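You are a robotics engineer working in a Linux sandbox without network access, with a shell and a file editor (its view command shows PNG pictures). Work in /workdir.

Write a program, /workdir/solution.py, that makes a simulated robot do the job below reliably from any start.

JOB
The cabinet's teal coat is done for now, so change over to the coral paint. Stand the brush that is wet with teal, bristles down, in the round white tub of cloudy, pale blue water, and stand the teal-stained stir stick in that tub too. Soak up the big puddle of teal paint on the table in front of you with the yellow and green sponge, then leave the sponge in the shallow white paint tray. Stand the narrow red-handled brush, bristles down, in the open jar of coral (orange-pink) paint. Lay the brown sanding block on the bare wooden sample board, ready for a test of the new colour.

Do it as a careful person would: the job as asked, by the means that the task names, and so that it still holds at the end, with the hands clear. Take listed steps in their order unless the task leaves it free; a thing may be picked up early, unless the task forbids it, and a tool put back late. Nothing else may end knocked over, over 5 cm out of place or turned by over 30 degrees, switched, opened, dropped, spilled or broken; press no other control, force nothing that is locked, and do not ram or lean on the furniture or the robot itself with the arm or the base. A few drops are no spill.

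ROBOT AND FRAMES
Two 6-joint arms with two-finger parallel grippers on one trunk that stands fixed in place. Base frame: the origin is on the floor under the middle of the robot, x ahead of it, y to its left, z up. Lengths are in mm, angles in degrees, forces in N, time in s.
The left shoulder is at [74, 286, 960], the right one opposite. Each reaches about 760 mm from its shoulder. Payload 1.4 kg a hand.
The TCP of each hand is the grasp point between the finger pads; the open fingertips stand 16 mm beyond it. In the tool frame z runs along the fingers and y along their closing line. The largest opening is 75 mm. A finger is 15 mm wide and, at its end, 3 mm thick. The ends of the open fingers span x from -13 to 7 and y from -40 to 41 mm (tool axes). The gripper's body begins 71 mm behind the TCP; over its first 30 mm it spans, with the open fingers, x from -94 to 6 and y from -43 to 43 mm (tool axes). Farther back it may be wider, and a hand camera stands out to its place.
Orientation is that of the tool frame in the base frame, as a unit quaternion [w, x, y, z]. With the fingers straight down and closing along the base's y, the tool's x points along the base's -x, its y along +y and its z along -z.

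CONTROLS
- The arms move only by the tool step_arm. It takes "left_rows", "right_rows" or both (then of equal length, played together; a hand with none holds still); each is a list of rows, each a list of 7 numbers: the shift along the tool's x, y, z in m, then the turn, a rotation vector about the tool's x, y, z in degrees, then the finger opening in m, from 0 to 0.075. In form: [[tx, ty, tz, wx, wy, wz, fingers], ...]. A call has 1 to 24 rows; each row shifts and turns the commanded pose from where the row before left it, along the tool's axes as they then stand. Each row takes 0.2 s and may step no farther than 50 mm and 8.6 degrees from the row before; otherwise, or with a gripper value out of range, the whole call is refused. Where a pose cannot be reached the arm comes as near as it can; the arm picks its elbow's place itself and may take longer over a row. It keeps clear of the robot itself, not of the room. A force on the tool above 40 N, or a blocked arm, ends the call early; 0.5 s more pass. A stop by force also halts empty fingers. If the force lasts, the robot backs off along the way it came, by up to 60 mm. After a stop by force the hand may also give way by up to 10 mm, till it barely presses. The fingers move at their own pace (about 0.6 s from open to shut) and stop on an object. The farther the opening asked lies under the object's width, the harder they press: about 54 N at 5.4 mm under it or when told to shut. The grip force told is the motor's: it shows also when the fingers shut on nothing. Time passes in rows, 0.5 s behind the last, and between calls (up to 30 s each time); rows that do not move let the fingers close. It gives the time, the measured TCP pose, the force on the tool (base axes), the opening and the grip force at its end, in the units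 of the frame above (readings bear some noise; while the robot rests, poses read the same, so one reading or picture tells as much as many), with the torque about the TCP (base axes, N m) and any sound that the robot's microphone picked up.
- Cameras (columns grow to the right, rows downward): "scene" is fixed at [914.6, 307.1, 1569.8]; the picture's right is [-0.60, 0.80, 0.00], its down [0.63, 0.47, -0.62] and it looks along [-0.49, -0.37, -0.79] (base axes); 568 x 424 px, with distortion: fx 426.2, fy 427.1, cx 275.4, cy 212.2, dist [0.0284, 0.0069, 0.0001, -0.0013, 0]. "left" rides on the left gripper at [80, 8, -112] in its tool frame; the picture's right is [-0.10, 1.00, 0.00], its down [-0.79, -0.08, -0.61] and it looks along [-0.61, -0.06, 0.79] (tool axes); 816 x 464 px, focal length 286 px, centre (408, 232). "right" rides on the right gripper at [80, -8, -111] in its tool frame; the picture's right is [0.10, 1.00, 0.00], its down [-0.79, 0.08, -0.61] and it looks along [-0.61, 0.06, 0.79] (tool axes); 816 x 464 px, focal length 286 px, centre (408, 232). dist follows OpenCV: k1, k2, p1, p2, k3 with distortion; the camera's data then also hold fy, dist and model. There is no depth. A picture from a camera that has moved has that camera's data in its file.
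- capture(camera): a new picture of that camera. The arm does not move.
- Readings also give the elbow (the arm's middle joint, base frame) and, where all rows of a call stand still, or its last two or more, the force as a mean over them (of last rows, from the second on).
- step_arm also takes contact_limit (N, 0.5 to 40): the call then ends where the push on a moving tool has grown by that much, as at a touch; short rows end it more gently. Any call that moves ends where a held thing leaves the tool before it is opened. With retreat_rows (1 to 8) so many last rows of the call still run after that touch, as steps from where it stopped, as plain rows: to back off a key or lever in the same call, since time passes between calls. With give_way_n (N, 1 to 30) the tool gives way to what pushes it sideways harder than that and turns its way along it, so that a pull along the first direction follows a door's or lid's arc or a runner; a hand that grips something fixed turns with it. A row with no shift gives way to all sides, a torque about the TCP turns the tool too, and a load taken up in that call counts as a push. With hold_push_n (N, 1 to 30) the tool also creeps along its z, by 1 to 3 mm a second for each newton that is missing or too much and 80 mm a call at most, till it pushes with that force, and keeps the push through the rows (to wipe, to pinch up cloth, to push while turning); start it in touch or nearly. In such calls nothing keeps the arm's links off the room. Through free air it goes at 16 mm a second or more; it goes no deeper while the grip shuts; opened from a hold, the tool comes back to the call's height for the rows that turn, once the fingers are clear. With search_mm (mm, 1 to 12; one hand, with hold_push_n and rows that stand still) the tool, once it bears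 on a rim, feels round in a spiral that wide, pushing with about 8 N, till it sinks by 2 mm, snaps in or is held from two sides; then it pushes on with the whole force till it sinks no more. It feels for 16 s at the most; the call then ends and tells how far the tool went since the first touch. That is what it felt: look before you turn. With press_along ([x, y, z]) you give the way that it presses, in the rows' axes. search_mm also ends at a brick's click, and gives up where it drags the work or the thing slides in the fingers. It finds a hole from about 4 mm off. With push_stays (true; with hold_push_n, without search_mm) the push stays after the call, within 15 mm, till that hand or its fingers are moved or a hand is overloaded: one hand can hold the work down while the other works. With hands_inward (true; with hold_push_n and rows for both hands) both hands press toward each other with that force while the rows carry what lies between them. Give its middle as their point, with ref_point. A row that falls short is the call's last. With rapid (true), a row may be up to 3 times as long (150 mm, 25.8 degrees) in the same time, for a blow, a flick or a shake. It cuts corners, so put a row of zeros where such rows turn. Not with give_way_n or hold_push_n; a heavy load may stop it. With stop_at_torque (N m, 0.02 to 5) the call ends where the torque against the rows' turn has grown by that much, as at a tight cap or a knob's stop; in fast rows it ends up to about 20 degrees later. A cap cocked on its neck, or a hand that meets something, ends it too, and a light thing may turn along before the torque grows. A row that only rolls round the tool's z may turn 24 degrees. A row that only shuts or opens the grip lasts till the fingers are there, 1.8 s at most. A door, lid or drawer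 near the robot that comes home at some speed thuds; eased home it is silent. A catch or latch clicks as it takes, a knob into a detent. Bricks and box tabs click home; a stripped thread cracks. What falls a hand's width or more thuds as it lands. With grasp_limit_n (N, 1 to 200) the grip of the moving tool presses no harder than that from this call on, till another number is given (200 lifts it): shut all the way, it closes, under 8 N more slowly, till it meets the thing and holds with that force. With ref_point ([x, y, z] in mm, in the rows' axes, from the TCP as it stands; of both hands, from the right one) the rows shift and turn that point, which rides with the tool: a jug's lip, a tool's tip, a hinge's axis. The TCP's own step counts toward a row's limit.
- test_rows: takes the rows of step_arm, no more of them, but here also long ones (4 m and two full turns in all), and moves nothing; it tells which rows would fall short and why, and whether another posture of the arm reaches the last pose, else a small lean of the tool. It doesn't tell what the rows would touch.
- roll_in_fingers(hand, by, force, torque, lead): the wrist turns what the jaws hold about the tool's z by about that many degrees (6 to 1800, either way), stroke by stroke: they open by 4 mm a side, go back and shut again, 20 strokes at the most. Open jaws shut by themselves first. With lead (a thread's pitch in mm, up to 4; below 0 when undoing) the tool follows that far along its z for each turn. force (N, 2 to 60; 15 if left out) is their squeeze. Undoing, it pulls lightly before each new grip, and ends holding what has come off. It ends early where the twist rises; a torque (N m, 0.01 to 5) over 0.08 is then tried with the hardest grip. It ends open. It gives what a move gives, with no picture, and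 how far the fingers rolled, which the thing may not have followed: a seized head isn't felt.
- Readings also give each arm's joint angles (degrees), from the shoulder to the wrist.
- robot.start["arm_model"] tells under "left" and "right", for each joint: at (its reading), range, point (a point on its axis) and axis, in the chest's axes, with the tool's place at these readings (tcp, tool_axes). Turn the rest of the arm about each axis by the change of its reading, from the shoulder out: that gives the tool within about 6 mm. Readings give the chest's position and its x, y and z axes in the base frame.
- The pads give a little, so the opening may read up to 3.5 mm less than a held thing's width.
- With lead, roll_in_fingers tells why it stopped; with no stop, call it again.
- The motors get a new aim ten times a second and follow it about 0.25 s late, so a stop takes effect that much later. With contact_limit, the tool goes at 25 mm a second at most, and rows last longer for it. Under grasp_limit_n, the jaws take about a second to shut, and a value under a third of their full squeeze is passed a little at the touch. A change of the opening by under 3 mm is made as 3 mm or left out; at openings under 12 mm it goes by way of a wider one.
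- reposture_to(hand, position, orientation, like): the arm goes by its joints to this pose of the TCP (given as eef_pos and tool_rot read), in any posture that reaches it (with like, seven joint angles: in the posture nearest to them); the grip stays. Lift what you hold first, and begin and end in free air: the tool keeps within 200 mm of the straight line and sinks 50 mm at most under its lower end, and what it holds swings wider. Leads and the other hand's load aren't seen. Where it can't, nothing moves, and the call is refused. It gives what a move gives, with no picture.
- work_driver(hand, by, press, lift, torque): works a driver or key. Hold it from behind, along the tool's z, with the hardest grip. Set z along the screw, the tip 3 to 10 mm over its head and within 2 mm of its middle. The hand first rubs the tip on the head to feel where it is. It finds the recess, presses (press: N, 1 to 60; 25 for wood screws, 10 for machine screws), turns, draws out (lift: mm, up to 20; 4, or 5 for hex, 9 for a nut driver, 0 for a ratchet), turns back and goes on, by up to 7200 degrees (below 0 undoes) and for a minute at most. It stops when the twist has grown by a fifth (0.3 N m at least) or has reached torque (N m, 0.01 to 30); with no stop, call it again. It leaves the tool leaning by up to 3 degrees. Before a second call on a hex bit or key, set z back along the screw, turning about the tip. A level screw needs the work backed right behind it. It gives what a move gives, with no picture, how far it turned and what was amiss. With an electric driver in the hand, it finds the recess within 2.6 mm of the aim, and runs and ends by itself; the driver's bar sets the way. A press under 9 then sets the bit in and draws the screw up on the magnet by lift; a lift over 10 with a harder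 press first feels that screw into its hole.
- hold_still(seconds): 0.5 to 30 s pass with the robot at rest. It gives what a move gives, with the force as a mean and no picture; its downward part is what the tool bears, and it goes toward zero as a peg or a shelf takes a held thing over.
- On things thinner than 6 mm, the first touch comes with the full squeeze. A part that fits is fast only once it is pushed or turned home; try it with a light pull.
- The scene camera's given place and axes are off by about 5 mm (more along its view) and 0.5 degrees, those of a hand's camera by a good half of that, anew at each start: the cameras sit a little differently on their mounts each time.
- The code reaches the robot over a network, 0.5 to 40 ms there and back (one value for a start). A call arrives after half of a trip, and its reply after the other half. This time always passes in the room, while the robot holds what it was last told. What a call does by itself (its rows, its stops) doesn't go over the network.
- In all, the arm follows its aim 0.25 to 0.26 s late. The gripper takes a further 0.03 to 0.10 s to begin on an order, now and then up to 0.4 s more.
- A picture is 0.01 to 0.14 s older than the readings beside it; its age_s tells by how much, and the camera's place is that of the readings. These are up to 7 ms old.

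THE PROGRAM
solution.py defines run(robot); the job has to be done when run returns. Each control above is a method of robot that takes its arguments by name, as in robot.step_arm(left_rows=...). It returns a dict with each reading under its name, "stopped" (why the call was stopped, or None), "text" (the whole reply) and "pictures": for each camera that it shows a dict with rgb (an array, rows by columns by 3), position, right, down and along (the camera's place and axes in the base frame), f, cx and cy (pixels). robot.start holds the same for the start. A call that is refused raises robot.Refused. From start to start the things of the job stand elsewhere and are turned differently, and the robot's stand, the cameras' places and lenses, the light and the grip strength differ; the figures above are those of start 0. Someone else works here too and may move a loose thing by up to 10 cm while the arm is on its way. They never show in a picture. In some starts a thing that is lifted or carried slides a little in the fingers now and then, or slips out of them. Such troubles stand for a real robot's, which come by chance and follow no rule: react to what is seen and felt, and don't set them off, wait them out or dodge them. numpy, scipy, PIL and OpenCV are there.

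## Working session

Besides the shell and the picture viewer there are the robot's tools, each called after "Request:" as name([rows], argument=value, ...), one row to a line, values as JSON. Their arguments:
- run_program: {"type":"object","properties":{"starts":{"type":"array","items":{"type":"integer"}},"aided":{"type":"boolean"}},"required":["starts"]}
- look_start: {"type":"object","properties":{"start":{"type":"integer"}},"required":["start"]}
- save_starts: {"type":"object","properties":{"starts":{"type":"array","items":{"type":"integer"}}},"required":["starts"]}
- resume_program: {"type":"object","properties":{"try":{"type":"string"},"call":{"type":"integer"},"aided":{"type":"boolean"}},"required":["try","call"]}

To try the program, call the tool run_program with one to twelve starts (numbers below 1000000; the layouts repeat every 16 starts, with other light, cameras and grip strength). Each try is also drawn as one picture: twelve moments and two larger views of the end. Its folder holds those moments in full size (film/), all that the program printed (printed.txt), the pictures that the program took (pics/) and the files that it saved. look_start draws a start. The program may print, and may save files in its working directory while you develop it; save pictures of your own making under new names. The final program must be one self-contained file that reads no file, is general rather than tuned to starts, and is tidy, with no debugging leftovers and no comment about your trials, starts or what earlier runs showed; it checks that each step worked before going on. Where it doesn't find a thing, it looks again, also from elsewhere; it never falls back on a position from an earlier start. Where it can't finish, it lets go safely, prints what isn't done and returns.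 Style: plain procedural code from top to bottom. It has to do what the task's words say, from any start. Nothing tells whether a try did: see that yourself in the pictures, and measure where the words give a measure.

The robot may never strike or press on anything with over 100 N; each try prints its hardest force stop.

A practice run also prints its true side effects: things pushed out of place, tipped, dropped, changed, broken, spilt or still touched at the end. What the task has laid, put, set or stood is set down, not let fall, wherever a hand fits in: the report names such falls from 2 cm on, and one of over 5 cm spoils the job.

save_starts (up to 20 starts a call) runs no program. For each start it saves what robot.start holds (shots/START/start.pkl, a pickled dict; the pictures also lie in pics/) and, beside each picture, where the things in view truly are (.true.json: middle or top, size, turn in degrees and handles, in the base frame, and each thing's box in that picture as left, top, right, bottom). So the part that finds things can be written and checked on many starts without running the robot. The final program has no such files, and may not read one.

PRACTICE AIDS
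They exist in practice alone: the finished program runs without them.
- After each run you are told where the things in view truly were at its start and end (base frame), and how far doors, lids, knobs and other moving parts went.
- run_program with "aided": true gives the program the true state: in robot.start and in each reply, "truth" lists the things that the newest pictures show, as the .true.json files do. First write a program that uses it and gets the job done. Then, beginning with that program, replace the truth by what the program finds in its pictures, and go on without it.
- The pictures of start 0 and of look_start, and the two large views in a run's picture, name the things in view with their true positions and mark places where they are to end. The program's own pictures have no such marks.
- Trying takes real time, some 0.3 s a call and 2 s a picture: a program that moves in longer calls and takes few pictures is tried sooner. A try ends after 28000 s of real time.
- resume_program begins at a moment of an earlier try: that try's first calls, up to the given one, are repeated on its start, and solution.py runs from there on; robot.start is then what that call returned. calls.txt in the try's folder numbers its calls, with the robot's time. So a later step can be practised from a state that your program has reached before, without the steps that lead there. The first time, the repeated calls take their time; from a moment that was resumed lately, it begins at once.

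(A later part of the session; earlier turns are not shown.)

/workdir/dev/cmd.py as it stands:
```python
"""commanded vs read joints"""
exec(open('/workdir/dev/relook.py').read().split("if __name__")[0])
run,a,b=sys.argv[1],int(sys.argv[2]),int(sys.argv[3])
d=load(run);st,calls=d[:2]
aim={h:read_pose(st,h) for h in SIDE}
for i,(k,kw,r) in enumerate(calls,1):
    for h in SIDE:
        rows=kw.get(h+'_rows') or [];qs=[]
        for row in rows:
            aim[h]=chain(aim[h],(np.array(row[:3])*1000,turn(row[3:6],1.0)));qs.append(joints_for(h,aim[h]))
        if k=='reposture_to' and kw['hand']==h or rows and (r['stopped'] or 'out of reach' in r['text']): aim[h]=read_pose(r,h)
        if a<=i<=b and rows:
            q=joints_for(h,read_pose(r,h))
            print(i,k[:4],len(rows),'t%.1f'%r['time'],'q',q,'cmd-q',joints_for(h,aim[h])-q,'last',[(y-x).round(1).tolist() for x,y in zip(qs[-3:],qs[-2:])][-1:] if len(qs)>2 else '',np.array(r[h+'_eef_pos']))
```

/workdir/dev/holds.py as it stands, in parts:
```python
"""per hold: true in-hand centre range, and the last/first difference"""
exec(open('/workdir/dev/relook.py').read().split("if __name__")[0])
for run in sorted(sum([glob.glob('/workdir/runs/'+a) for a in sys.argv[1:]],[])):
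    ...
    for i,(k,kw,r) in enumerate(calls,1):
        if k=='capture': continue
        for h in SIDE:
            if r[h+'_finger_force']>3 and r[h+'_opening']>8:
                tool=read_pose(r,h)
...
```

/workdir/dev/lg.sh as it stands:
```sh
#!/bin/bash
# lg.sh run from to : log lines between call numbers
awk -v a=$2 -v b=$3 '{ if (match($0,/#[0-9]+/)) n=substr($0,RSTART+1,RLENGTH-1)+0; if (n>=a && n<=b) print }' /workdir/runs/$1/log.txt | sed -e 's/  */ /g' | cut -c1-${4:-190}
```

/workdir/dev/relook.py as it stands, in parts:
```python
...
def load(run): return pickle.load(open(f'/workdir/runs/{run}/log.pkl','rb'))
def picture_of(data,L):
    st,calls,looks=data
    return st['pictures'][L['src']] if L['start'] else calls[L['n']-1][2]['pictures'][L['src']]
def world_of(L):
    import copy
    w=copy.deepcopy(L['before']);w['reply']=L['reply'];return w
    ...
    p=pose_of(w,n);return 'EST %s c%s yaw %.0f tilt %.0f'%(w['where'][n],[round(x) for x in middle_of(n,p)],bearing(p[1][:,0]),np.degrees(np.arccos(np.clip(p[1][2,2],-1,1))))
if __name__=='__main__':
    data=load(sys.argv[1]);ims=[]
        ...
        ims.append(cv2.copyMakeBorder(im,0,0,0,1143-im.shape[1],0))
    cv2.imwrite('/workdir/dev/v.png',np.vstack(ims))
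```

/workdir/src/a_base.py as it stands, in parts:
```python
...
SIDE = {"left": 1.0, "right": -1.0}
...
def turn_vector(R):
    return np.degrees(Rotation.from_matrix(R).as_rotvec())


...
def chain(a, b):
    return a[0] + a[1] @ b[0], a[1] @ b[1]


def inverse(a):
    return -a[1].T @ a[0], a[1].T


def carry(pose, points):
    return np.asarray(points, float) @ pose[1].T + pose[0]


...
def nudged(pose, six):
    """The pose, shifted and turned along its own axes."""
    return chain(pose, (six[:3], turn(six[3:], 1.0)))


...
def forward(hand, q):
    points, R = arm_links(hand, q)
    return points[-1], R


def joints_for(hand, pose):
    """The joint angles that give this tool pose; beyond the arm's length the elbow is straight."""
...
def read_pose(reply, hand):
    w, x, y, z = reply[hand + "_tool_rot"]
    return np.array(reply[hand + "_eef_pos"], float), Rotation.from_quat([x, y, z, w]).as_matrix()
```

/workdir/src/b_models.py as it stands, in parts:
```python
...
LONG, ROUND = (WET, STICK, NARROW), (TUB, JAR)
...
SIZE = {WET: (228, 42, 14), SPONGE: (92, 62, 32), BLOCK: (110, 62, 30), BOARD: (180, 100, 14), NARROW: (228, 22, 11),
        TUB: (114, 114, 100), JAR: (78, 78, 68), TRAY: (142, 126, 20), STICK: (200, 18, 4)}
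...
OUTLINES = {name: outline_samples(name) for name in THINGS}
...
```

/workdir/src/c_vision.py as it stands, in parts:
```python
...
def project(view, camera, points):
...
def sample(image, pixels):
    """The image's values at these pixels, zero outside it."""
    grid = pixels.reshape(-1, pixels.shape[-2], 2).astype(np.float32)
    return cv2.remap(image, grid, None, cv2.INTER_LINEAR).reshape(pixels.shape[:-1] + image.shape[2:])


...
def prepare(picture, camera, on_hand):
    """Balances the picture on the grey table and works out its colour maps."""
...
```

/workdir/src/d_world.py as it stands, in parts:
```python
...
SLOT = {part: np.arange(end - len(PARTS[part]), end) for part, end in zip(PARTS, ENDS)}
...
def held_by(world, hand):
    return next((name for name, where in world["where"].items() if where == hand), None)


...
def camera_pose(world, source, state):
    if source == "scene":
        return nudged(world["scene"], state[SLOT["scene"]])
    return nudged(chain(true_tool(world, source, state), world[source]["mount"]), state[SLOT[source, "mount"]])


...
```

```bash
cd /workdir && export OMP_NUM_THREADS=1; sed -i "s/if k=='capture': continue/if k=='capture' or not isinstance(r,dict): continue/" dev/holds.py; python dev/holds.py '008_*' '007_*' 2>&1 | tail -80
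```

```text
007_start3
   teal b #18-30 first [42.5 -0.7 22.7 23.2] last-first [ 1.6 -0.2 -4.8  0. ] range [3.8 2.7 7.  0. ]
   stir s #44-56 first [53.3 -1.9 22.9 16.8] last-first [ 0.2 -1.1 -7.7  0. ] range [3.  3.2 8.6 0. ]
   sponge #71-102 first [ 0.4 -1.3  1.4 51.5] last-first [ 0.5  0.7 -1.2  0. ] range [3.5 2.5 5.5 0.3]
   red br #118-130 first [33.8  2.1 11.  15.1] last-first [-1.5 -2.1 -2.1  0. ] range [1.6 5.5 3.3 0. ]
   sandin #147-158 first [ 2.5 -0.6  5.6 61. ] last-first [ 0.2 -0.1 -1.5  0. ] range [1.3 1.5 1.8 0. ]
008_start0
   teal b #13-24 first [45.1 -1.9 16.8 23.6] last-first [-0.8  2.8  2.1  0. ] range [1.7 3.7 5.7 0.1]
   stir s #40-52 first [53.4  1.3 23.4 16.8] last-first [-8.8  5.7  4.2  0. ] range [8.8 5.8 4.2 0. ]
   red br #66-78 first [21.5 -5.1 15.9 15.1] last-first [31.3  8.   6.3  0. ] range [32.6 10.2 11.   0.1]
008_start1
   teal b #14-25 first [54.3 -0.9 15.8 23.1] last-first [ 8.1 -2.7 13.1  0. ] range [ 9.4  2.9 13.8  0. ]
   stir s #100-112 first [75.1  1.2 13.5 16.8] last-first [ -5.    5.1 -25.    0. ] range [21.  24.  34.2  0. ]
   red br #130-142 first [38.9 -6.3 16.8 16.4] last-first [-3.9 -1.9 -2.4  0. ] range [3.9 2.3 5.4 0. ]
008_start11
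   teal b #12-22 first [38.1  1.7 26.3 24.4] last-first [-8.2 -2.8 -8.   0.2] range [8.2 3.5 9.5 0.2]
   stir s #39-49 first [40.8 -0.1 39.5 16.8] last-first [  0.4   6.9 -10.2   0. ] range [ 4.   6.9 11.6  0. ]
   red br #63-73 first [32.5  2.3 12.8 15.1] last-first [-0.1 -2.5 -5.8  0. ] range [1.1 3.8 7.8 0. ]
008_start12
   teal b #13-25 first [35.8 -6.7 29.8 24.2] last-first [ 3.2  2.8 -2.   0. ] range [6.5 4.5 4.2 0. ]
   stir s #44-56 first [ 49.9 -10.9  29.4  16.6] last-first [ 5.8  3.8 -2.9  0. ] range [8.5 6.5 4.4 0. ]
   red br #72-84 first [21.8  1.  21.4 14.8] last-first [21.6  9.5  7.3  0.3] range [24.1 10.2  8.2  0.3]
008_start13
   teal b #15-25 first [44.4 -4.5 20.7 23.1] last-first [3.8 0.2 0.2 0.3] range [5.2 4.7 1.4 0.3]
   stir s #39-39 first [82.4 -6.1 34.3 16.8] last-first [0. 0. 0. 0.] range [0. 0. 0. 0.]
   sponge #58-58 first [ 34.5 -46.2 -20.1  16.4] last-first [0. 0. 0. 0.] range [0. 0. 0. 0.]
   red br #94-106 first [31.6  4.1 20.7 15. ] last-first [-0.7 -1.4 -1.   0. ] range [2.4 2.2 2.6 0. ]
008_start14
   teal b #13-24 first [ 53.9 -13.2  18.8  25. ] last-first [14.6  3.1 23.8  0. ] range [16.4  3.8 24.7  0. ]
   sponge #65-65 first [ 40.4 -42.9  -8.7  16.6] last-first [0. 0. 0. 0.] range [0. 0. 0. 0.]
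   red br #93-105 first [31.2  5.7 16.2 15. ] last-first [7.8 1.  7.1 0. ] range [11.8  3.9  7.2  0. ]
008_start2
   teal b #11-21 first [46.9 -0.4 22.1 23.3] last-first [-0.4 -4.3 -2.9  0. ] range [3.1 5.4 4.8 0. ]
   stir s #39-51 first [85.   0.  30.4 16.8] last-first [-1.5  1.   4.3  0. ] range [3.2 4.1 7.8 0. ]
   red br #75-87 first [51.5  8.1 -0.7 16.6] last-first [ 9.6 -4.  -2.2  0. ] range [12.9  6.2  4.9  0. ]
008_start4
   teal b #12-22 first [51.1  0.3 20.9 23.8] last-first [ 5.7 -0.3  1.4  0.1] range [7.  1.6 2.7 0.1]
   sponge #38-38 first [ 49.4 -29.3  -7.1  16.9] last-first [0. 0. 0. 0.] range [0. 0. 0. 0.]
   red br #65-75 first [32.4  6.5 25.6 15.1] last-first [12.2  4.5  3.5  0.2] range [13.6  5.2  4.1  0.2]
008_start5
   teal b #14-26 first [45.7 -2.4 19.6 23.8] last-first [-2.4  1.1 -3.3  0. ] range [2.4 3.  6.1 0. ]
   stir s #40-52 first [70.2 -1.3 13.7 16.7] last-first [ 1.6  1.6 -1.8  0. ] range [2.2 2.9 3.3 0. ]
   red br #67-78 first [31.2  3.6 17.7 15. ] last-first [-5.1 -3.2 -6.3 -0.2] range [5.4 6.1 9.4 0.2]
008_start6
   teal b #13-24 first [54.4  3.6 28.5 23.5] last-first [  3.3 -11.1   0.9   0. ] range [ 7.6 11.6  3.3  0. ]
   stir s #40-51 first [56.   4.9 35.6 16.8] last-first [  4.   -2.8 -20.9   0. ] range [ 7.9  4.  23.   0. ]
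   red br #67-77 first [28.  -1.7 18.2 14.8] last-first [ 1.1  1.1 -1.   0.3] range [2.7 2.3 3.3 0.3]
008_start8
   teal b #13-25 first [42.9  5.6 14.3 23.1] last-first [-2.7 -5.2  6.7  0.2] range [3.3 6.6 7.5 0.2]
   sponge #44-44 first [ 71.8 -58.5  27.2  16.8] last-first [0. 0. 0. 0.] range [0. 0. 0. 0.]
   red br #72-82 first [29.2 -4.4 17.6 14.9] last-first [10.8 12.4  5.6  0.2] range [12.  12.7  6.4  0.2]
008_start9
   teal b #16-28 first [54.   3.3 22.8 23.7] last-first [ 2.8 -4.5 10.4  0. ] range [ 4.2  5.1 10.4  0. ]
   stir s #46-56 first [72.4  4.7 32.5 16.8] last-first [ 6.8 -5.2 -0.6  0. ] range [11.6  7.6  2.6  0. ]
   red br #71-82 first [33.2 -0.  10.1 15. ] last-first [ 0.9  1.7 -0.7  0.3] range [2.8 2.8 1.6 0.3]
```

```bash
cd /workdir && export OMP_NUM_THREADS=1; cat > dev/holdpics.py <<'P'
exec(open('/workdir/dev/relook.py').read().split("if __name__")[0])
rows=[]
for spec in sys.argv[1:]:
    run,a,b=spec.split(':');d=load(run);ims=[];last=None
    for i,(k,kw,r) in enumerate(d[1],1):
        if k!='capture': last=r
        elif int(a)<=i<=int(b) and kw['camera'] in SIDE and last[kw['camera']+'_finger_force']>3:
            im=np.ascontiguousarray(r['pictures'][kw['camera']]['rgb'][:330,270:550,::-1]);cv2.putText(im,'%s %d'%(run[4:],i),(2,14),0,.5,(0,0,255));ims.append(im)
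    ims=[ims[0],ims[-1]] if ims else []
    rows+=ims
while len(rows)%6: rows.append(rows[0]*0)
cv2.imwrite('/workdir/dev/v.png',np.vstack([np.hstack(rows[i:i+6]) for i in range(0,len(rows),6)]))
P
python dev/holdpics.py 008_start0:66:78 008_start12:72:84 008_start14:13:24 008_start6:40:51 008_start1:100:112 008_start8:72:82 008_start4:65:75 008_start1:14:25 008_start11:39:49
```

```text
(no output)
```

View /workdir/dev/v.png

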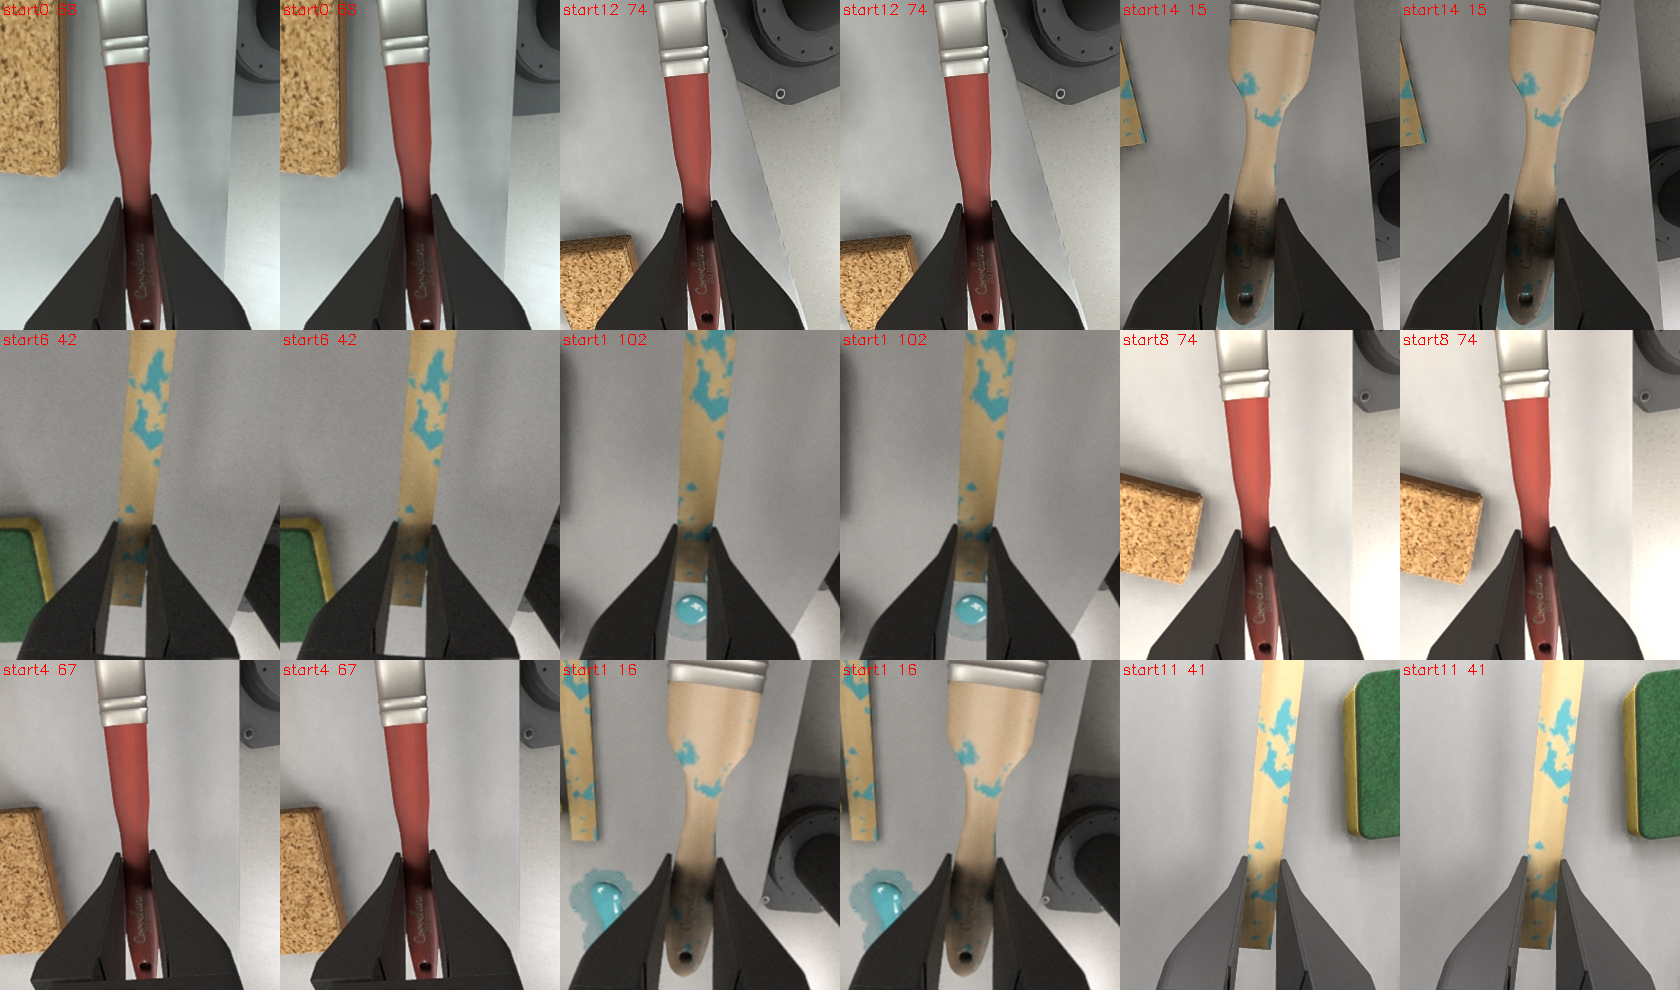

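```bash
cd /workdir && export OMP_NUM_THREADS=1; cat > dev/trk.py <<'P'
def texture(view, blur):
    """The details of a picture at one scale, much the same in any light."""
    light = view["levels"][..., :1] + 0.05
    image = np.dstack([0.5 * np.log(light), view["levels"][..., 1:] / light])
    return np.tanh((cv2.GaussianBlur(image, (0, 0), blur) - cv2.GaussianBlur(image, (0, 0), 3 * blur)) / 0.08)


def face_points(name, eye):
    """Points on the top of a thing, and on the end of it that faces the eye."""
    (length, width, height), edge = SIZE[name], OUTLINES[name][0]
    edge = edge[edge[:, 1] > 0]
    edge = edge[np.argsort(edge[:, 0])]
    along = np.arange(1 - length / 2, length / 2, 1.5)
    if name in LONG:
        half = np.interp(along, edge[:, 0], edge[:, 1])
        return np.vstack([np.c_[along, share * half, np.full(len(along), height * (1 - share**2 / 3))]
                          for share in np.linspace(-0.95, 0.95, 9)])
    profile = [(x, height) for x in along] + [(np.sign(eye[0]) * length / 2, z) for z in np.arange(0, height, 1.0)]
    return np.array([(x, y, z) for x, z in profile for y in np.linspace(-0.35, 0.35, 9) * width])


def slid(points, slides):
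    """The points, shifted along the tool's x and z and swung about its y, for each of the slides."""
    R = Rotation.from_rotvec(np.outer(np.radians(slides[:, 2]), Y)).as_matrix()
    return (points + (np.outer(slides[:, 0], X) + np.outer(slides[:, 1], Z))[:, None]) @ R.transpose(0, 2, 1)


def track(first_view, view, camera, points, last, random):
    """The slide that best carries the first picture's texture at these points to the new one, and how well it does."""
    pixels = project(view, camera, points)
    inside = (pixels[:, 1] > 6) & (pixels[:, 1] < 318)
    points, pixels = points[inside], pixels[inside]
    scales = [(sample(texture(first_view, blur), pixels), texture(view, blur), stride)
              for blur, stride in ((5, 5), (3, 4), (2, 2), (1.3, 2), (1.3, 2))]
    best = (-1, last)
    for deviations, count in (((1.5, 1.5, 1.5), 300), ((7, 5, 8), 2500), ((14, 8, 30), 8000)):
        centre, spread = last, np.diag(np.square(deviations))
        for before, image, stride in scales:
            slides = np.vstack([last, random.multivariate_normal(centre, spread, count)])
            now = sample(image, project(view, camera, slid(points[::stride], slides))).reshape(len(slides), -1)
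            before = before[::stride].ravel()
            scores = now @ before / np.sqrt(np.maximum((now**2).sum(1), 0.5 * before @ before) * (before @ before))
            scores -= 0.02 * np.log1p((((slides - last) / [4, 3, 4])**2).sum(1))
            elite = slides[np.argsort(-scores)[:20]]
            centre, spread, count = elite[0], np.cov(elite.T) + 0.1 * np.eye(3), 400
        best = max(best, (scores.max(), centre), key=lambda option: option[0])
        if best[0] > 0.7:
            break
    return best
P
cat > dev/t_trk.py <<'P'
exec(open('/workdir/dev/relook.py').read().split("if __name__")[0]);exec(open('/workdir/dev/trk.py').read())
rnd=np.random.default_rng(0)
firsts={}
for run in sys.argv[1:]:
    data=load(run);cur=None;lastn=-99
    for L in data[2]:
        w=world_of(L);h=L['src']
        if h not in SIDE: continue
        n=held_by(w,h)
        if not n: cur=None;continue
        pic=picture_of(data,L);view=prepare(pic,camera_pose(w,h,w['mean']),True);cam=nudged(w[h]['mount'],w['mean'][SLOT[h,'mount']])
        if cur is None:
            hold=w['anchor'][n];cur=(view,hold);print(run,n,'first',L['n'],end=': ')
            for (v0,h0,tag) in firsts.get(n,[])[-2:]:
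                P=carry(h0,face_points(n,carry(inverse(h0),cam[0])));t=time.time()
                sc,sl=track(v0,view,cam,P,np.zeros(3),rnd)
                a=slid(carry(h0,[[100,0,0],[-50,0,0]]),sl[None])[0];b=carry(hold,[[100,0,0],[-50,0,0]])
                print('\n     vs',tag,'%.2f'%sc,sl,'expected swing %.0f'%turn_vector(hold[1]@h0[1].T)[1],'tip err',(a-b)[0],'%.1fs'%(time.time()-t),end='')
            print();firsts.setdefault(n,[]).append((view,hold,run[4:]+'#%d'%L['n']));continue
        P=carry(cur[1],face_points(n,carry(inverse(cur[1]),cam[0])));t=time.time()
        sc,sl=track(cur[0],view,cam,P,np.zeros(3),rnd);print('   #%d %.2f'%(L['n'],sc),sl,'%.1fs'%(time.time()-t))
P
python dev/t_trk.py 010_start1 010_start10 010_start0 010_start14
```

```text
010_start1 teal brush first 18: 
   #22 0.85 [ 0.3 -0.4 -0.1] 0.3s
   #27 0.84 [ 0.2 -0.2 -0.1] 0.3s
010_start1 sponge first 54: 
   #58 0.81 [-0.2  0.5 -0.8] 0.3s
   #61 0.86 [0.1 0.4 0.1] 0.3s
010_start1 stir stick first 82: 
   #86 0.73 [ 0.2  0.9 -1.4] 0.3s
   #91 0.68 [-10.2   0.8  26.1] 0.6s
   #96 0.69 [-10.    0.7  26.3] 0.4s
   #101 0.68 [-10.5  -2.1  37.5] 0.4s
010_start1 stir stick first 122: 
     vs start1#82 0.59 [-17.5  -0.7  38.1] expected swing 40 tip err [ 1.5 -0.   9.1] 0.5s
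   #125 0.98 [0. 0. 0.] 0.3s
   #129 0.97 [ 0.1 -0.   0.1] 0.3s
010_start1 stir stick first 152: 
     vs start1#82 0.75 [-31.5  -5.8  10.1] expected swing 12 tip err [-2.6 -0.   5. ] 0.5s
     vs start1#122 0.72 [-17.1   3.  -25.7] expected swing -28 tip err [ -1.2  -0.  -12. ] 0.5s
   #156 0.74 [-0.3  1.6 -1.3] 0.3s
   #161 0.74 [-0.1  0.5 -0.4] 0.3s
010_start1 sponge first 185: 
     vs start1#54 0.38 [-14.   14.5 -13.8] expected swing 28 tip err [-24.    0.   84.5] 0.5s
   #188 0.57 [-0.2  0.5 -0.1] 0.7s
   #196 0.51 [ 1.4 -1.4  1. ] 0.6s
   #199 0.55 [-1.3  0.1  0.1] 0.5s
   #206 0.46 [ 0.3 -0.2  0.2] 0.5s
   #209 0.56 [0.1 0.1 0.3] 0.7s
   #213 0.60 [-0.2 -0.4 -0.5] 0.8s
010_start1 sponge first 235: 
     vs start1#54 0.45 [-14.1   1.4  -8.6] expected swing 28 tip err [-17.3   0.   64.7] 0.7s
     vs start1#185 0.52 [-2.4  0.2  0.1] expected swing 0 tip err [-2.5  0.  -0.1] 0.5s
   #238 0.93 [ 0.  -0.1 -0.2] 0.3s
   #242 0.93 [-0.1  0.  -0.2] 0.3s
010_start10 teal brush first 19: 
     vs start1#18 0.39 [ 3.5 -1.2  0.7] expected swing 0 tip err [ 3.7  0.  -3. ] 0.5s
   #23 0.79 [-0.8  1.5 -0.7] 0.3s
   #28 0.80 [-0.5  1.1 -0.9] 0.3s
010_start10 stir stick first 50: 
     vs start1#122 0.10 [  3.7 -20.7 -17.3] expected swing -0 tip err [319.7  -0.  -48.7] 0.5s
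     vs start1#152 0.04 [ 12.  -15.1  16.5] expected swing -0 tip err [301.   -0.  -58.2] 0.5s
   #53 0.95 [ 0.1 -0.2  0.1] 0.3s
   #58 0.95 [ 0.2 -0.3  0.1] 0.3s
010_start10 stir stick first 77: 
     vs start1#152 0.26 [ 27.4 -12.1  10.8] expected swing 0 tip err [ 10.2   0.  -43.6] 0.5s
     vs start10#50 0.29 [ 2.4  0.4 -0.3] expected swing 0 tip err [-307.7    0.    -0.5] 0.5s
   #81 0.97 [ 0.   0.2 -0.3] 0.3s
   #84 0.98 [-0.1  0.4 -0.4] 0.3s
010_start10 sponge first 107: 
     vs start1#185 0.55 [-5.8 11.2 24. ] expected swing 0 tip err [ 144.8   -0.  -144.9] 0.5s
     vs start1#235 0.64 [-4.   9.2 19. ] expected swing 0 tip err [ 150.2   -0.  -140.3] 0.5s
010_start0 teal brush first 30: 
     vs start1#18 0.19 [ 11.6 -14.    5.5] expected swing 0 tip err [ 11.1   0.  -29.4] 0.6s
     vs start10#19 0.74 [ 3.8 -6.6  2.4] expected swing 0 tip err [  4.   0. -13.] 0.3s
   #33 0.81 [-0.  -0.  -0.2] 0.3s
   #37 0.80 [ 0.1 -0.2 -0. ] 0.3s
010_start0 stir stick first 65: 
     vs start10#50 0.22 [  6.2  -4.6 -12.2] expected swing -0 tip err [-296.3    0.   -67.6] 0.5s
     vs start10#77 0.71 [  3.6  -1.4 -17.3] expected swing -12 tip err [-1.3  0.  13.6] 0.5s
   #69 0.90 [-0.  -0.1  0.3] 0.4s
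   #74 0.89 [-0.1 -0.2  0.6] 0.3s
010_start0 sponge first 94: 
     vs start1#235 0.59 [-17.6   6.5 -12.2] expected swing -0 tip err [197.5  -0.  -57.6] 0.6s
     vs start10#107 0.27 [ -5.3  -1.  -15.5] expected swing -29 tip err [20.1  0.  14.4] 0.6s
   #97 0.76 [ 0.7 -0.5  0.7] 0.3s
   #105 0.77 [-0.6  1.   0.6] 0.3s
   #108 0.76 [0.2 1.3 1.2] 0.3s
010_start14 teal brush first 21: 
     vs start10#19 0.14 [-3.3  1.2 -3.4] expected swing 0 tip err [-4.6  0.   9.8] 0.5s
     vs start0#30 -0.11 [-4.7 -1.1  0.1] expected swing 0 tip err [-4.7  0.  -1.4] 0.6s
   #25 0.72 [-0.1  0.3 -0.6] 0.3s
   #30 0.73 [-0.1  0.4 -0.6] 0.3s
010_start14 sponge first 53: 
     vs start10#107 0.40 [ 9.4  5.2 -0.6] expected swing -16 tip err [19.7  0.  30.4] 0.5s
     vs start0#94 0.59 [12.   3.3  9.9] expected swing 13 tip err [-12.5   0.    7.8] 0.5s
   #57 0.72 [ 0.3  0.3 -0.1] 0.3s
```

```bash
cd /workdir && export OMP_NUM_THREADS=1; dev/lg.sh 010_start0 104 112 170 | grep -v "settle\|locate\|stir st\|teal br" | head -20; python dev/relook.py 010_start0 12,108
```

```text
 #104 t162 travel right to [ 421. -279. 889.] err [-0.3 -1.5 -2.5] 0.4deg op 52
 #104 t162 overlook right -> None
 #105 t162 look right spoe 0.52/0.4 sank 1.00/0.8 samd 1.00/0.6 redh 0.95/0.7 corr 0.89/0.7 tray 1.00/0.3
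 #106 t162 look scene spoe 0.77/0.6 sank 1.00/1.0 samd 1.00/1.0 redh 1.00/1.0 tubb 0.88/0.6 corr 1.00/1.0 tray 1.00/0.9 stik 1.00/0.2
 #106 t162 soak right -> None
 #107 t167 travel right to [ 603. -283. 795.] err [-5.8 1.5 -9.6] 2.1deg op 52
 #108 t167 search sponge -> (array([ 603., -280., 752.]), 2) TRUE c[639, -285, 812] yaw None tilt None z 830.0
 #108 t167 search tray -> (array([ 589., -170., 730.]), -1) TRUE c[620, -290, 730] yaw -90.0 tilt 0 z [720.0, 740.0]
 #108 t167 look right spoe 0.62/0.9 tubb 0.47/0.2 tray 0.62/0.5 stik 0.12/0.3 teah 0.36/0.1
 ~ sponge EST right c[602, -280, 751] yaw 2 tilt 62 TRUE c[639, -285, 812] yaw None tilt None z 830.0
 #109 t167 search tray -> (array([ 620., -275., 730.]), 1) TRUE c[620, -290, 730] yaw -90.0 tilt 0 z [720.0, 740.0]
 #109 t167 look scene spoe 0.20/0.5 sank 1.00/1.0 samd 1.00/1.0 redh 1.00/1.0 tubb 0.85/0.6 corr 1.00/1.0 tray 0.90/0.6 stik 1.00/0.2
 !!SETBACK #109 put the tray has moved
 #110 t171 line right to [ 597. -281. 875.] err [-29.3 -2.5 -11.3] 2.9deg op 52
#111 t172 withdraw -> None
 !!SETBACK #111 put the sponge can't be set down as it is held
 #112 t179 line right to [ 568. -283. 957.] err [-11.6 -0.2 -42.8] 1.3deg op 52
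12 right ['teal brush'] 0.5s teah 0.95/0.1 spoe 0.58/0.1 sank 0.14/0.2 samd 0.99/0.6 corr 0.25/0.4 stik 0.88/0.2
    teal brush EST table c[335, -284, 727] yaw -82 tilt 0 TRUE c[330, -281, 727] yaw -84.0 tilt 0
108 right ['sponge'] 0.9s spoe 0.62/0.9 tubb 0.47/0.2 tray 0.62/0.5 stik 0.12/0.3 teah 0.36/0.1
    sponge EST right c[602, -280, 751] yaw 2 tilt 62 TRUE c[639, -285, 812] yaw None tilt None
```

View /workdir/dev/v.png

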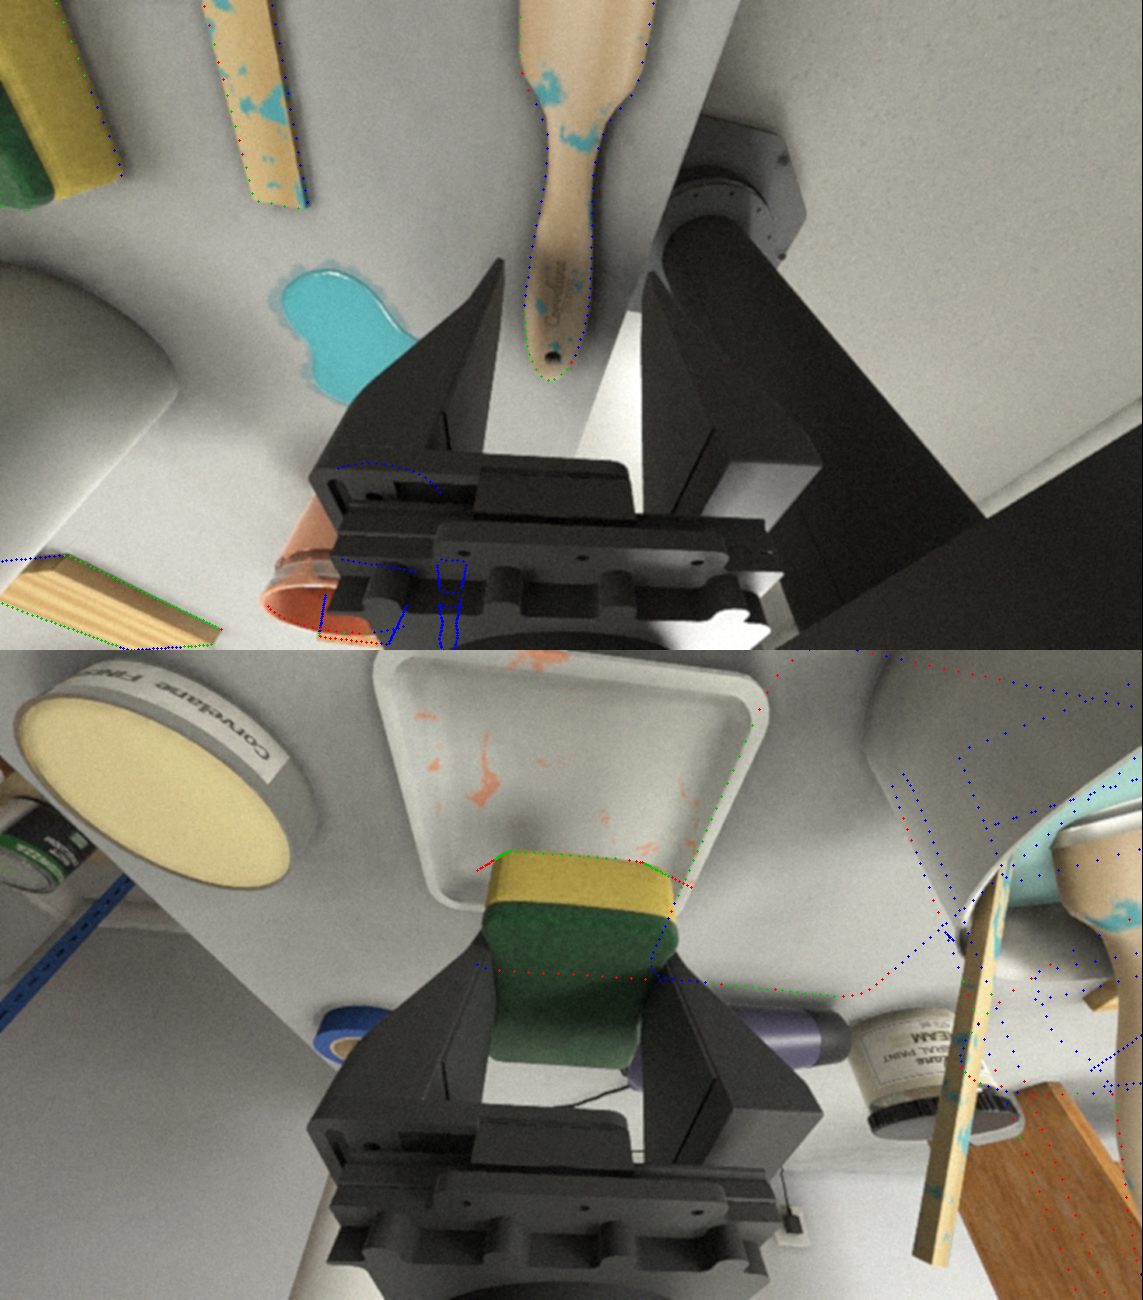

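```bash
cd /workdir && export OMP_NUM_THREADS=1; python dev/cmd.py 010_start0 103 112 right; cat src/a_base.py > solution.py; cat >> solution.py <<'P'
import time
np.set_printoptions(precision=1,suppress=True,linewidth=200)
def run(robot):
    h='right';r=robot.start;aim=[read_pose(r,h)];q0=joints_for(h,aim[0])
    q1=np.array(Q1)
    def go(a,b,shares,rest):
        rows=[]
        for s in list(shares)+[1]*rest:
            p=forward(h,a+(b-a)*s);sh,R=chain(inverse(aim[0]),p);rows.append(np.r_[sh/1000,turn_vector(R),0].tolist());aim[0]=p
        r=robot.step_arm(right_rows=rows);print('rows',len(rows),r['stopped'],'q-cmd',joints_for(h,read_pose(r,h))-b);return r
    def watch(n):
        for k in range(n):
            c=robot.capture(camera='right');t=[t for t in c['truth'] if 'sponge' in t['name']]
            print('  ',np.array(c['pictures']['right']['position']),t and np.array(t[0]['centre']),c['pictures']['right']['age_s']);time.sleep(0.12)
    def cos(n,lin): s=np.linspace(0,1,n+1)[1:];return lin*s+(1-lin)*(1-np.cos(np.pi*s))/2
    n=int(np.abs(q1-q0).max()/6)+2
    go(q0,q1,cos(n,.35),0);watch(14)
    go(q1,q0,cos(22,0),0)
    go(q0,q1,cos(min(23,int(n*1.3)),0),0);watch(10)
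P
python - <<'P'
exec(open('/workdir/dev/relook.py').read().split("if __name__")[0])
d=load('010_start0');q=joints_for('right',read_pose(d[1][106][2],'right'));print(q)
s=open('/workdir/solution.py').read().replace('Q1',str([round(float(x),1) for x in q]));open('/workdir/solution.py','w').write(s)
P
sed -n 100,110p runs/010_start0/calls.txt | cut -c1-100
```

```text
103 step 6 t159.4 q [20.6 27.8 26.  24.9  0.3  4.8] cmd-q [-0.2 -0.7 -0.8  0.9 -0.6  0. ] last [[-0.0, -0.7, -0.3, 1.1, -0.1, -0.0]] [ 377.4 -176.1  787.1]
104 step 8 t161.8 q [  1.9  19.9  11.9  46.8   6.1 -17.9] cmd-q [ 0.1 -1.  -0.7  0.5  0.   0.2] last [[-1.9, -0.1, -0.9, 0.9, 0.6, -2.3]] [ 415.6 -283.9  885.5]
107 step 15 t167.4 q [  0.9  81.2 -73.8  73.    1.5  -0.8] cmd-q [-0.4 -3.6  6.  -4.  -0.6  0.3] last [[-0.0, 2.2, -2.5, 0.3, -0.2, 0.6]] [ 587.9 -288.2  783.6]
110 step 9 t171.2 q [  0.8  72.8 -74.8  85.4   1.3  -0.7] cmd-q [-0.2 -0.5  3.3 -1.  -0.2  0.2] last [[0.0, -0.5, 0.0, 0.5, -0.0, 0.0]] [ 558.7 -290.   862.7]
112 step 9 t179.4 q [  0.9  66.9 -74.8  89.8   1.1  -0.7] cmd-q [-0.  -4.1  4.2 -2.8  0.1  0.1] last [[0.0, -0.5, -0.0, 0.0, -0.0, 0.0]] [ 547.7 -289.5  913.1]
[  0.9  81.2 -73.8  73.    1.5  -0.8]
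100 147.6 s hold_still
101 153.0 s step_arm
102 157.7 s step_arm
103 159.4 s step_arm
104 161.8 s step_arm
105 161.8 s capture
106 162.4 s capture
107 167.4 s step_arm
108 167.4 s capture
109 168.3 s capture
110 171.2 s step_arm
```

Request:
resume_program(try="010_start0", call=104, aided=true)

```text
start 0: the program ran to its end; ended at 179 s after 27 calls; force stops 0; side effects: wax sponge is still touched; picture: runs/011_start0/film.png
truly, at the start (base frame, mm): wet paint brush middle [330.0, -281.0, 727.0], turned -84.0 degrees; brush water tub middle [549.0, -131.0, 770.0], turned 1.0 degrees; used stir stick middle [430.0, -330.0, 722.0], turned -90.0 degrees; wax sponge middle [512.0, -274.0, 736.0]; white paint tray middle [620.0, -290.0, 730.0], turned -90.0 degrees; sanding block middle [427.0, 129.0, 735.0], turned 79.0 degrees; bare sample board middle [669.0, 210.0, 727.0], turned -68.0 degrees; narrow paint brush middle [357.0, 166.0, 725.0], turned -89.0 degrees; coral paint jar middle [406.0, -32.0, 754.0], turned -94.0 degrees
truly, at the end (base frame, mm): wet paint brush middle [584.0, -110.0, 815.0], turned -149.0 degrees; brush water tub middle [549.0, -131.0, 770.0], turned 1.0 degrees; used stir stick middle [586.0, -161.0, 813.0], turned 138.0 degrees; wax sponge middle [621.0, -280.0, 803.0]; white paint tray middle [620.0, -290.0, 730.0], turned -90.0 degrees; sanding block middle [427.0, 129.0, 735.0], turned 79.0 degrees; bare sample board middle [669.0, 210.0, 727.0], turned -68.0 degrees; narrow paint brush middle [357.0, 166.0, 725.0], turned -89.0 degrees; coral paint jar middle [406.0, -32.0, 754.0], turned -94.0 degrees; open wax tin middle [625.0, -455.0, 735.0], turned -90.0 degrees; flat screwdriver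 middle [820.0, -310.0, 735.0], turned -5.0 degrees; hair dryer middle [868.0, -133.0, 743.0], turned 92.0 degrees; hair dryer switch middle [895.0, -176.0, 764.0], slid to -0.0 (shut 0.0, open 26.0); masking tape middle [900.0, -455.0, 732.0], turned -90.0 degrees; coral paint jar lid middle [400.0, 700.0, 727.0], turned -90.0 degrees; cream paint jar lid middle [820.0, 40.0, 804.0], turned -80.0 degrees
truly, parts that move: hair dryer switch slides from 0 (shut) to 26 (open) mm: -0 at the start, -0 to -0 on the way, -0 at the end
rows 16 None q-cmd [ 0.3 -0.8 -1.   0.6  0.6 -0.2]
   [ 491.3 -299.5  890. ] [ 638. -279.  818.] 0.082
   [ 491.5 -299.4  890.3] [ 634. -279.  814.] 0.075
   [ 491.  -299.4  889.6] [ 629. -279.  808.] 0.091
   [ 491.1 -299.4  889.8] [ 625. -279.  803.] 0.073
   [ 491.1 -299.4  889.8] [ 621. -280.  799.] 0.089
   [ 491.1 -299.4  889.8] [ 618. -280.  794.] 0.072
   [ 491.  -299.4  889.8] [ 614. -280.  790.] 0.078
   [ 490.2 -299.3  889. ] [ 611. -280.  787.] 0.084
   [ 490.1 -299.4  889. ] [ 611. -280.  787.] 0.077
   [ 490.1 -299.4  889. ] [ 611. -280.  787.] 0.083
   [ 490.1 -299.4  889. ] [ 611. -280.  787.] 0.089
   [ 490.1 -299.4  889. ] [ 611. -280.  787.] 0.071
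   [ 490.1 -299.4  889. ] [ 611. -280.  787.] 0.088
   [ 490.1 -299.4  889. ] [ 611. -280.  787.] 0.094
rows 22 None q-cmd [ 0.1 -0.5 -1.   0.9 -0.2  0.6]
rows 20 None q-cmd [ 0.3 -2.2 -1.   0.4  0.6 -0.3]
   [ 493.8 -299.7  899.9] [ 629. -279.  813.] 0.073
   [ 494.  -299.7  900.3] [ 626. -280.  809.] 0.089
   [ 493.3 -299.6  899.4] [ 622. -280.  804.] 0.082
   [ 493.  -299.5  899. ] [ 621. -280.  803.] 0.098
   [ 493.  -299.5  899. ] [ 621. -280.  803.] 0.071
   [ 493.  -299.5  899. ] [ 621. -280.  803.] 0.077
   [ 493.  -299.5  899. ] [ 621. -280.  803.] 0.093
   [ 493.  -299.5  899. ] [ 621. -280.  803.] 0.075
   [ 493.  -299.5  898.9] [ 621. -280.  803.] 0.091
   [ 493.  -299.5  898.9] [ 621. -280.  803.] 0.074
```

```bash
cd /workdir && cat src/a_base.py > solution.py; cat >> solution.py <<'P'
import time
np.set_printoptions(precision=1,suppress=True,linewidth=200)
def run(robot):
    h='right';r=robot.start;aim=[read_pose(r,h)];q0=joints_for(h,aim[0])
    def go(a,b,shares):
        rows=[]
        for s in shares:
            p=forward(h,a+(b-a)*s);sh,R=chain(inverse(aim[0]),p);rows.append(np.r_[sh/1000,turn_vector(R),0].tolist());aim[0]=p
        return robot.step_arm(right_rows=rows)
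    def inhand(r):
        t=[t for t in r['truth'] if 'sponge' in t['name']]
        return carry(inverse(read_pose(r,h)),t[0]['centre']).round().astype(int).tolist() if t else None
    qa=np.array([0,15,-5,70,0,0.]);go(q0,qa,np.linspace(0,1,9)[1:]);robot.hold_still(seconds=3)
    for j,d in ((0,-25),(1,-25),(2,-25),(3,-35),(4,30),(5,40)):
        qb=qa.copy();qb[j]+=d
        for a,b in ((qa,qb),(qb,qa)):
            r=go(a,b,np.linspace(0,1,int(abs(d)/5)+1)[1:]);out=[inhand(r)]
            for s in (0.5,0.5,1.0,2.0): out.append(inhand(robot.hold_still(seconds=s)))
            print(j,(b-a)[j],r['stopped'],*out)
P
```

```text
(no output)
```

Request:
resume_program(try="010_start0", call=104, aided=true)

```text
start 0: the program ran to its end; ended at 261 s after 62 calls; force stops 0; side effects: wax sponge is still touched; picture: runs/012_start0/film.png
truly, at the start (base frame, mm): wet paint brush middle [330.0, -281.0, 727.0], turned -84.0 degrees; brush water tub middle [549.0, -131.0, 770.0], turned 1.0 degrees; used stir stick middle [430.0, -330.0, 722.0], turned -90.0 degrees; wax sponge middle [512.0, -274.0, 736.0]; white paint tray middle [620.0, -290.0, 730.0], turned -90.0 degrees; sanding block middle [427.0, 129.0, 735.0], turned 79.0 degrees; bare sample board middle [669.0, 210.0, 727.0], turned -68.0 degrees; narrow paint brush middle [357.0, 166.0, 725.0], turned -89.0 degrees; coral paint jar middle [406.0, -32.0, 754.0], turned -94.0 degrees
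truly, at the end (base frame, mm): wet paint brush middle [584.0, -110.0, 815.0], turned -149.0 degrees; brush water tub middle [549.0, -131.0, 770.0], turned 1.0 degrees; used stir stick middle [586.0, -161.0, 813.0], turned 138.0 degrees; wax sponge middle [422.0, -300.0, 989.0]; white paint tray middle [620.0, -290.0, 730.0], turned -90.0 degrees; sanding block middle [427.0, 129.0, 735.0], turned 79.0 degrees; bare sample board middle [669.0, 210.0, 727.0], turned -68.0 degrees; narrow paint brush middle [357.0, 166.0, 725.0], turned -89.0 degrees; coral paint jar middle [406.0, -32.0, 754.0], turned -94.0 degrees; open wax tin middle [625.0, -455.0, 735.0], turned -90.0 degrees; coral paint jar lid middle [400.0, 700.0, 727.0], turned -90.0 degrees
0 -25.0 None [-24, -5, 10] [-24, -5, 10] [-24, -5, 10] [-24, -5, 10] [-24, -5, 10]
0 25.0 None [-24, -1, 9] [-24, -1, 9] [-24, -1, 9] [-23, -1, 9] [-23, -1, 9]
1 -25.0 None [-25, -1, 5] [-25, -1, 5] [-25, -1, 5] [-26, -1, 4] [-25, -1, 4]
1 25.0 None [-24, 0, 8] [-24, 0, 9] [-24, 0, 9] [-24, 0, 9] [-24, 0, 9]
2 -25.0 None [-26, 0, 4] [-26, 1, 4] [-26, 1, 4] [-25, 1, 4] [-25, 1, 5]
2 25.0 None [-23, 0, 9] [-23, 0, 9] [-23, 0, 9] [-23, 0, 9] [-24, 0, 8]
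3 -35.0 None [-26, -1, 4] [-27, -1, 3] [-26, -1, 4] [-26, -1, 4] [-26, -1, 4]
3 35.0 None [-24, 0, 8] [-24, -1, 8] [-24, -1, 8] [-24, -1, 8] [-24, -1, 8]
4 30.0 None [-22, 0, 11] [-22, 0, 12] [-22, 0, 12] [-22, 0, 12] [-22, 0, 11]
4 -30.0 None [-24, -1, 9] [-24, -1, 9] [-24, -1, 9] [-23, -1, 9] [-23, -1, 9]
5 40.0 None [-25, 0, 9] [-25, 0, 9] [-25, 0, 9] [-25, 0, 9] [-25, -1, 9]
5 -40.0 None [-23, 0, 9] [-23, -1, 9] [-23, -1, 9] [-23, -1, 9] [-23, -1, 9]
```

```bash
cd /workdir && python - <<'P'
s=open('solution.py').read()
s=s[:s.index("    qa=np.array([0,15")]+'''    qa=np.array([0,20,10,48,0,0.]);go(q0,qa,np.linspace(0,1,9)[1:]);robot.hold_still(seconds=2)
    for qb,n in (([0,45,-25,58,0,0],8),([0,60,-45,63,0,0],11),([0,60,-45,63,0,0],24),([0,70,-60,68,0,0],14),([0,70,-60,68,0,0],24),([0,76,-68,70,0,0],16),([-10,55,-55,10,0,0],14)):
        qb=np.array(qb,float)
        for a,b in ((qa,qb),(qb,qa)):
            r=go(a,b,np.linspace(0,1,n+1)[1:]);out=[inhand(r)];e=joints_for(h,read_pose(r,h))-b
            for s in (0.5,0.5,1.5): r=robot.hold_still(seconds=s);out.append(inhand(r))
            print(b[1:4],n,r['stopped'],*out,e[1:4],(joints_for(h,read_pose(r,h))-b)[1:4])
'''
open('solution.py','w').write(s)
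P
```

```text
(no output)
```

Request:
resume_program(try="010_start0", call=104, aided=true)

```text
start 0: the program ran to its end; ended at 275 s after 58 calls; force stops 0; side effects: wax sponge is still touched; picture: runs/013_start0/film.png
truly, at the start (base frame, mm): wet paint brush middle [330.0, -281.0, 727.0], turned -84.0 degrees; brush water tub middle [549.0, -131.0, 770.0], turned 1.0 degrees; used stir stick middle [430.0, -330.0, 722.0], turned -90.0 degrees; wax sponge middle [512.0, -274.0, 736.0]; white paint tray middle [620.0, -290.0, 730.0], turned -90.0 degrees; sanding block middle [427.0, 129.0, 735.0], turned 79.0 degrees; bare sample board middle [669.0, 210.0, 727.0], turned -68.0 degrees; narrow paint brush middle [357.0, 166.0, 725.0], turned -89.0 degrees; coral paint jar middle [406.0, -32.0, 754.0], turned -94.0 degrees
truly, at the end (base frame, mm): wet paint brush middle [584.0, -110.0, 815.0], turned -149.0 degrees; brush water tub middle [549.0, -131.0, 770.0], turned 1.0 degrees; used stir stick middle [586.0, -161.0, 813.0], turned 138.0 degrees; wax sponge middle [448.0, -302.0, 897.0]; white paint tray middle [620.0, -290.0, 730.0], turned -90.0 degrees; sanding block middle [427.0, 129.0, 735.0], turned 79.0 degrees; bare sample board middle [669.0, 210.0, 727.0], turned -68.0 degrees; narrow paint brush middle [357.0, 166.0, 725.0], turned -89.0 degrees; coral paint jar middle [406.0, -32.0, 754.0], turned -94.0 degrees; open wax tin middle [625.0, -455.0, 735.0], turned -90.0 degrees; coral paint jar lid middle [400.0, 700.0, 727.0], turned -90.0 degrees; flat screwdriver middle [820.0, -310.0, 735.0], turned -5.0 degrees
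truly, parts that move: hair dryer switch slides from 0 (shut) to 26 (open) mm: -0 at the start, -0 to -0 on the way, -0 at the end
[ 45. -25.  58.] 8 None [-23, 1, 9] [-23, 1, 9] [-23, 1, 9] [-23, 1, 9] [-1.2 -0.7  0.4] [-1.2 -0.6  0.3]
[20. 10. 48.] 8 None [-23, 0, 9] [-23, 0, 8] [-23, 0, 8] [-23, 0, 8] [-0.1 -1.3  1.1] [-0.1 -1.2  1.1]
[ 60. -45.  63.] 11 None [-23, 1, 9] [-22, 1, 9] [-22, 1, 9] [-22, 1, 9] [-1.4 -0.6  0.7] [-1.5 -0.4  0.5]
[20. 10. 48.] 11 None [-24, 1, 9] [-24, 1, 9] [-23, 0, 9] [-23, 0, 9] [-0.2 -1.3  1. ] [-0.2 -1.2  1. ]
[ 60. -45.  63.] 24 None [-23, 1, 9] [-23, 1, 9] [-23, 1, 9] [-23, 1, 9] [-1.3 -0.4  0.3] [-1.3 -0.5  0.3]
[20. 10. 48.] 24 None [-24, -1, 9] [-24, -1, 8] [-24, -1, 8] [-24, -1, 8] [-0.3 -1.2  1.2] [-0.3 -1.1  1.2]
[ 70. -60.  68.] 14 None [-32, 1, 1] [-22, 1, 9] [-22, 1, 9] [-22, 1, 9] [-1.3 -1.8  1.7] [-1.7 -0.9  1.1]
[20. 10. 48.] 14 None [-23, -1, 9] [-23, -1, 8] [-23, -1, 8] [-24, -1, 8] [-0.3 -1.   0.9] [-0.2 -1.1  1. ]
[ 70. -60.  68.] 24 None [-23, 2, 8] [-22, 2, 8] [-22, 2, 8] [-22, 2, 9] [-1.7 -1.1  1.1] [-1.2 -2.1  1.7]
[20. 10. 48.] 24 None [-24, -1, 9] [-24, -1, 9] [-24, -1, 9] [-24, -1, 9] [-0.2 -0.9  0.9] [-0.2 -0.9  0.8]
[ 76. -68.  70.] 16 None [-43, 1, -9] [-20, 2, 9] [-20, 2, 9] [-20, 2, 9] [-2.4  1.3  0.5] [-2.   0.4  0.5]
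[20. 10. 48.] 16 None [-24, 1, 9] [-24, 1, 8] [-24, 1, 8] [-24, 1, 8] [-0.1 -1.1  0.7] [ 0.  -1.1  0.8]
[ 55. -55.  10.] 14 None [-32, 1, 1] [-32, 1, 1] [-31, 1, 1] [-31, 1, 1] [-1.1 -1.8  2.1] [-1.1 -1.7  2.1]
[20. 10. 48.] 14 None [-24, -1, 8] [-23, -2, 8] [-23, -2, 8] [-23, -2, 8] [-0.4 -1.1  0.3] [-0.3 -1.1  0.5]
```

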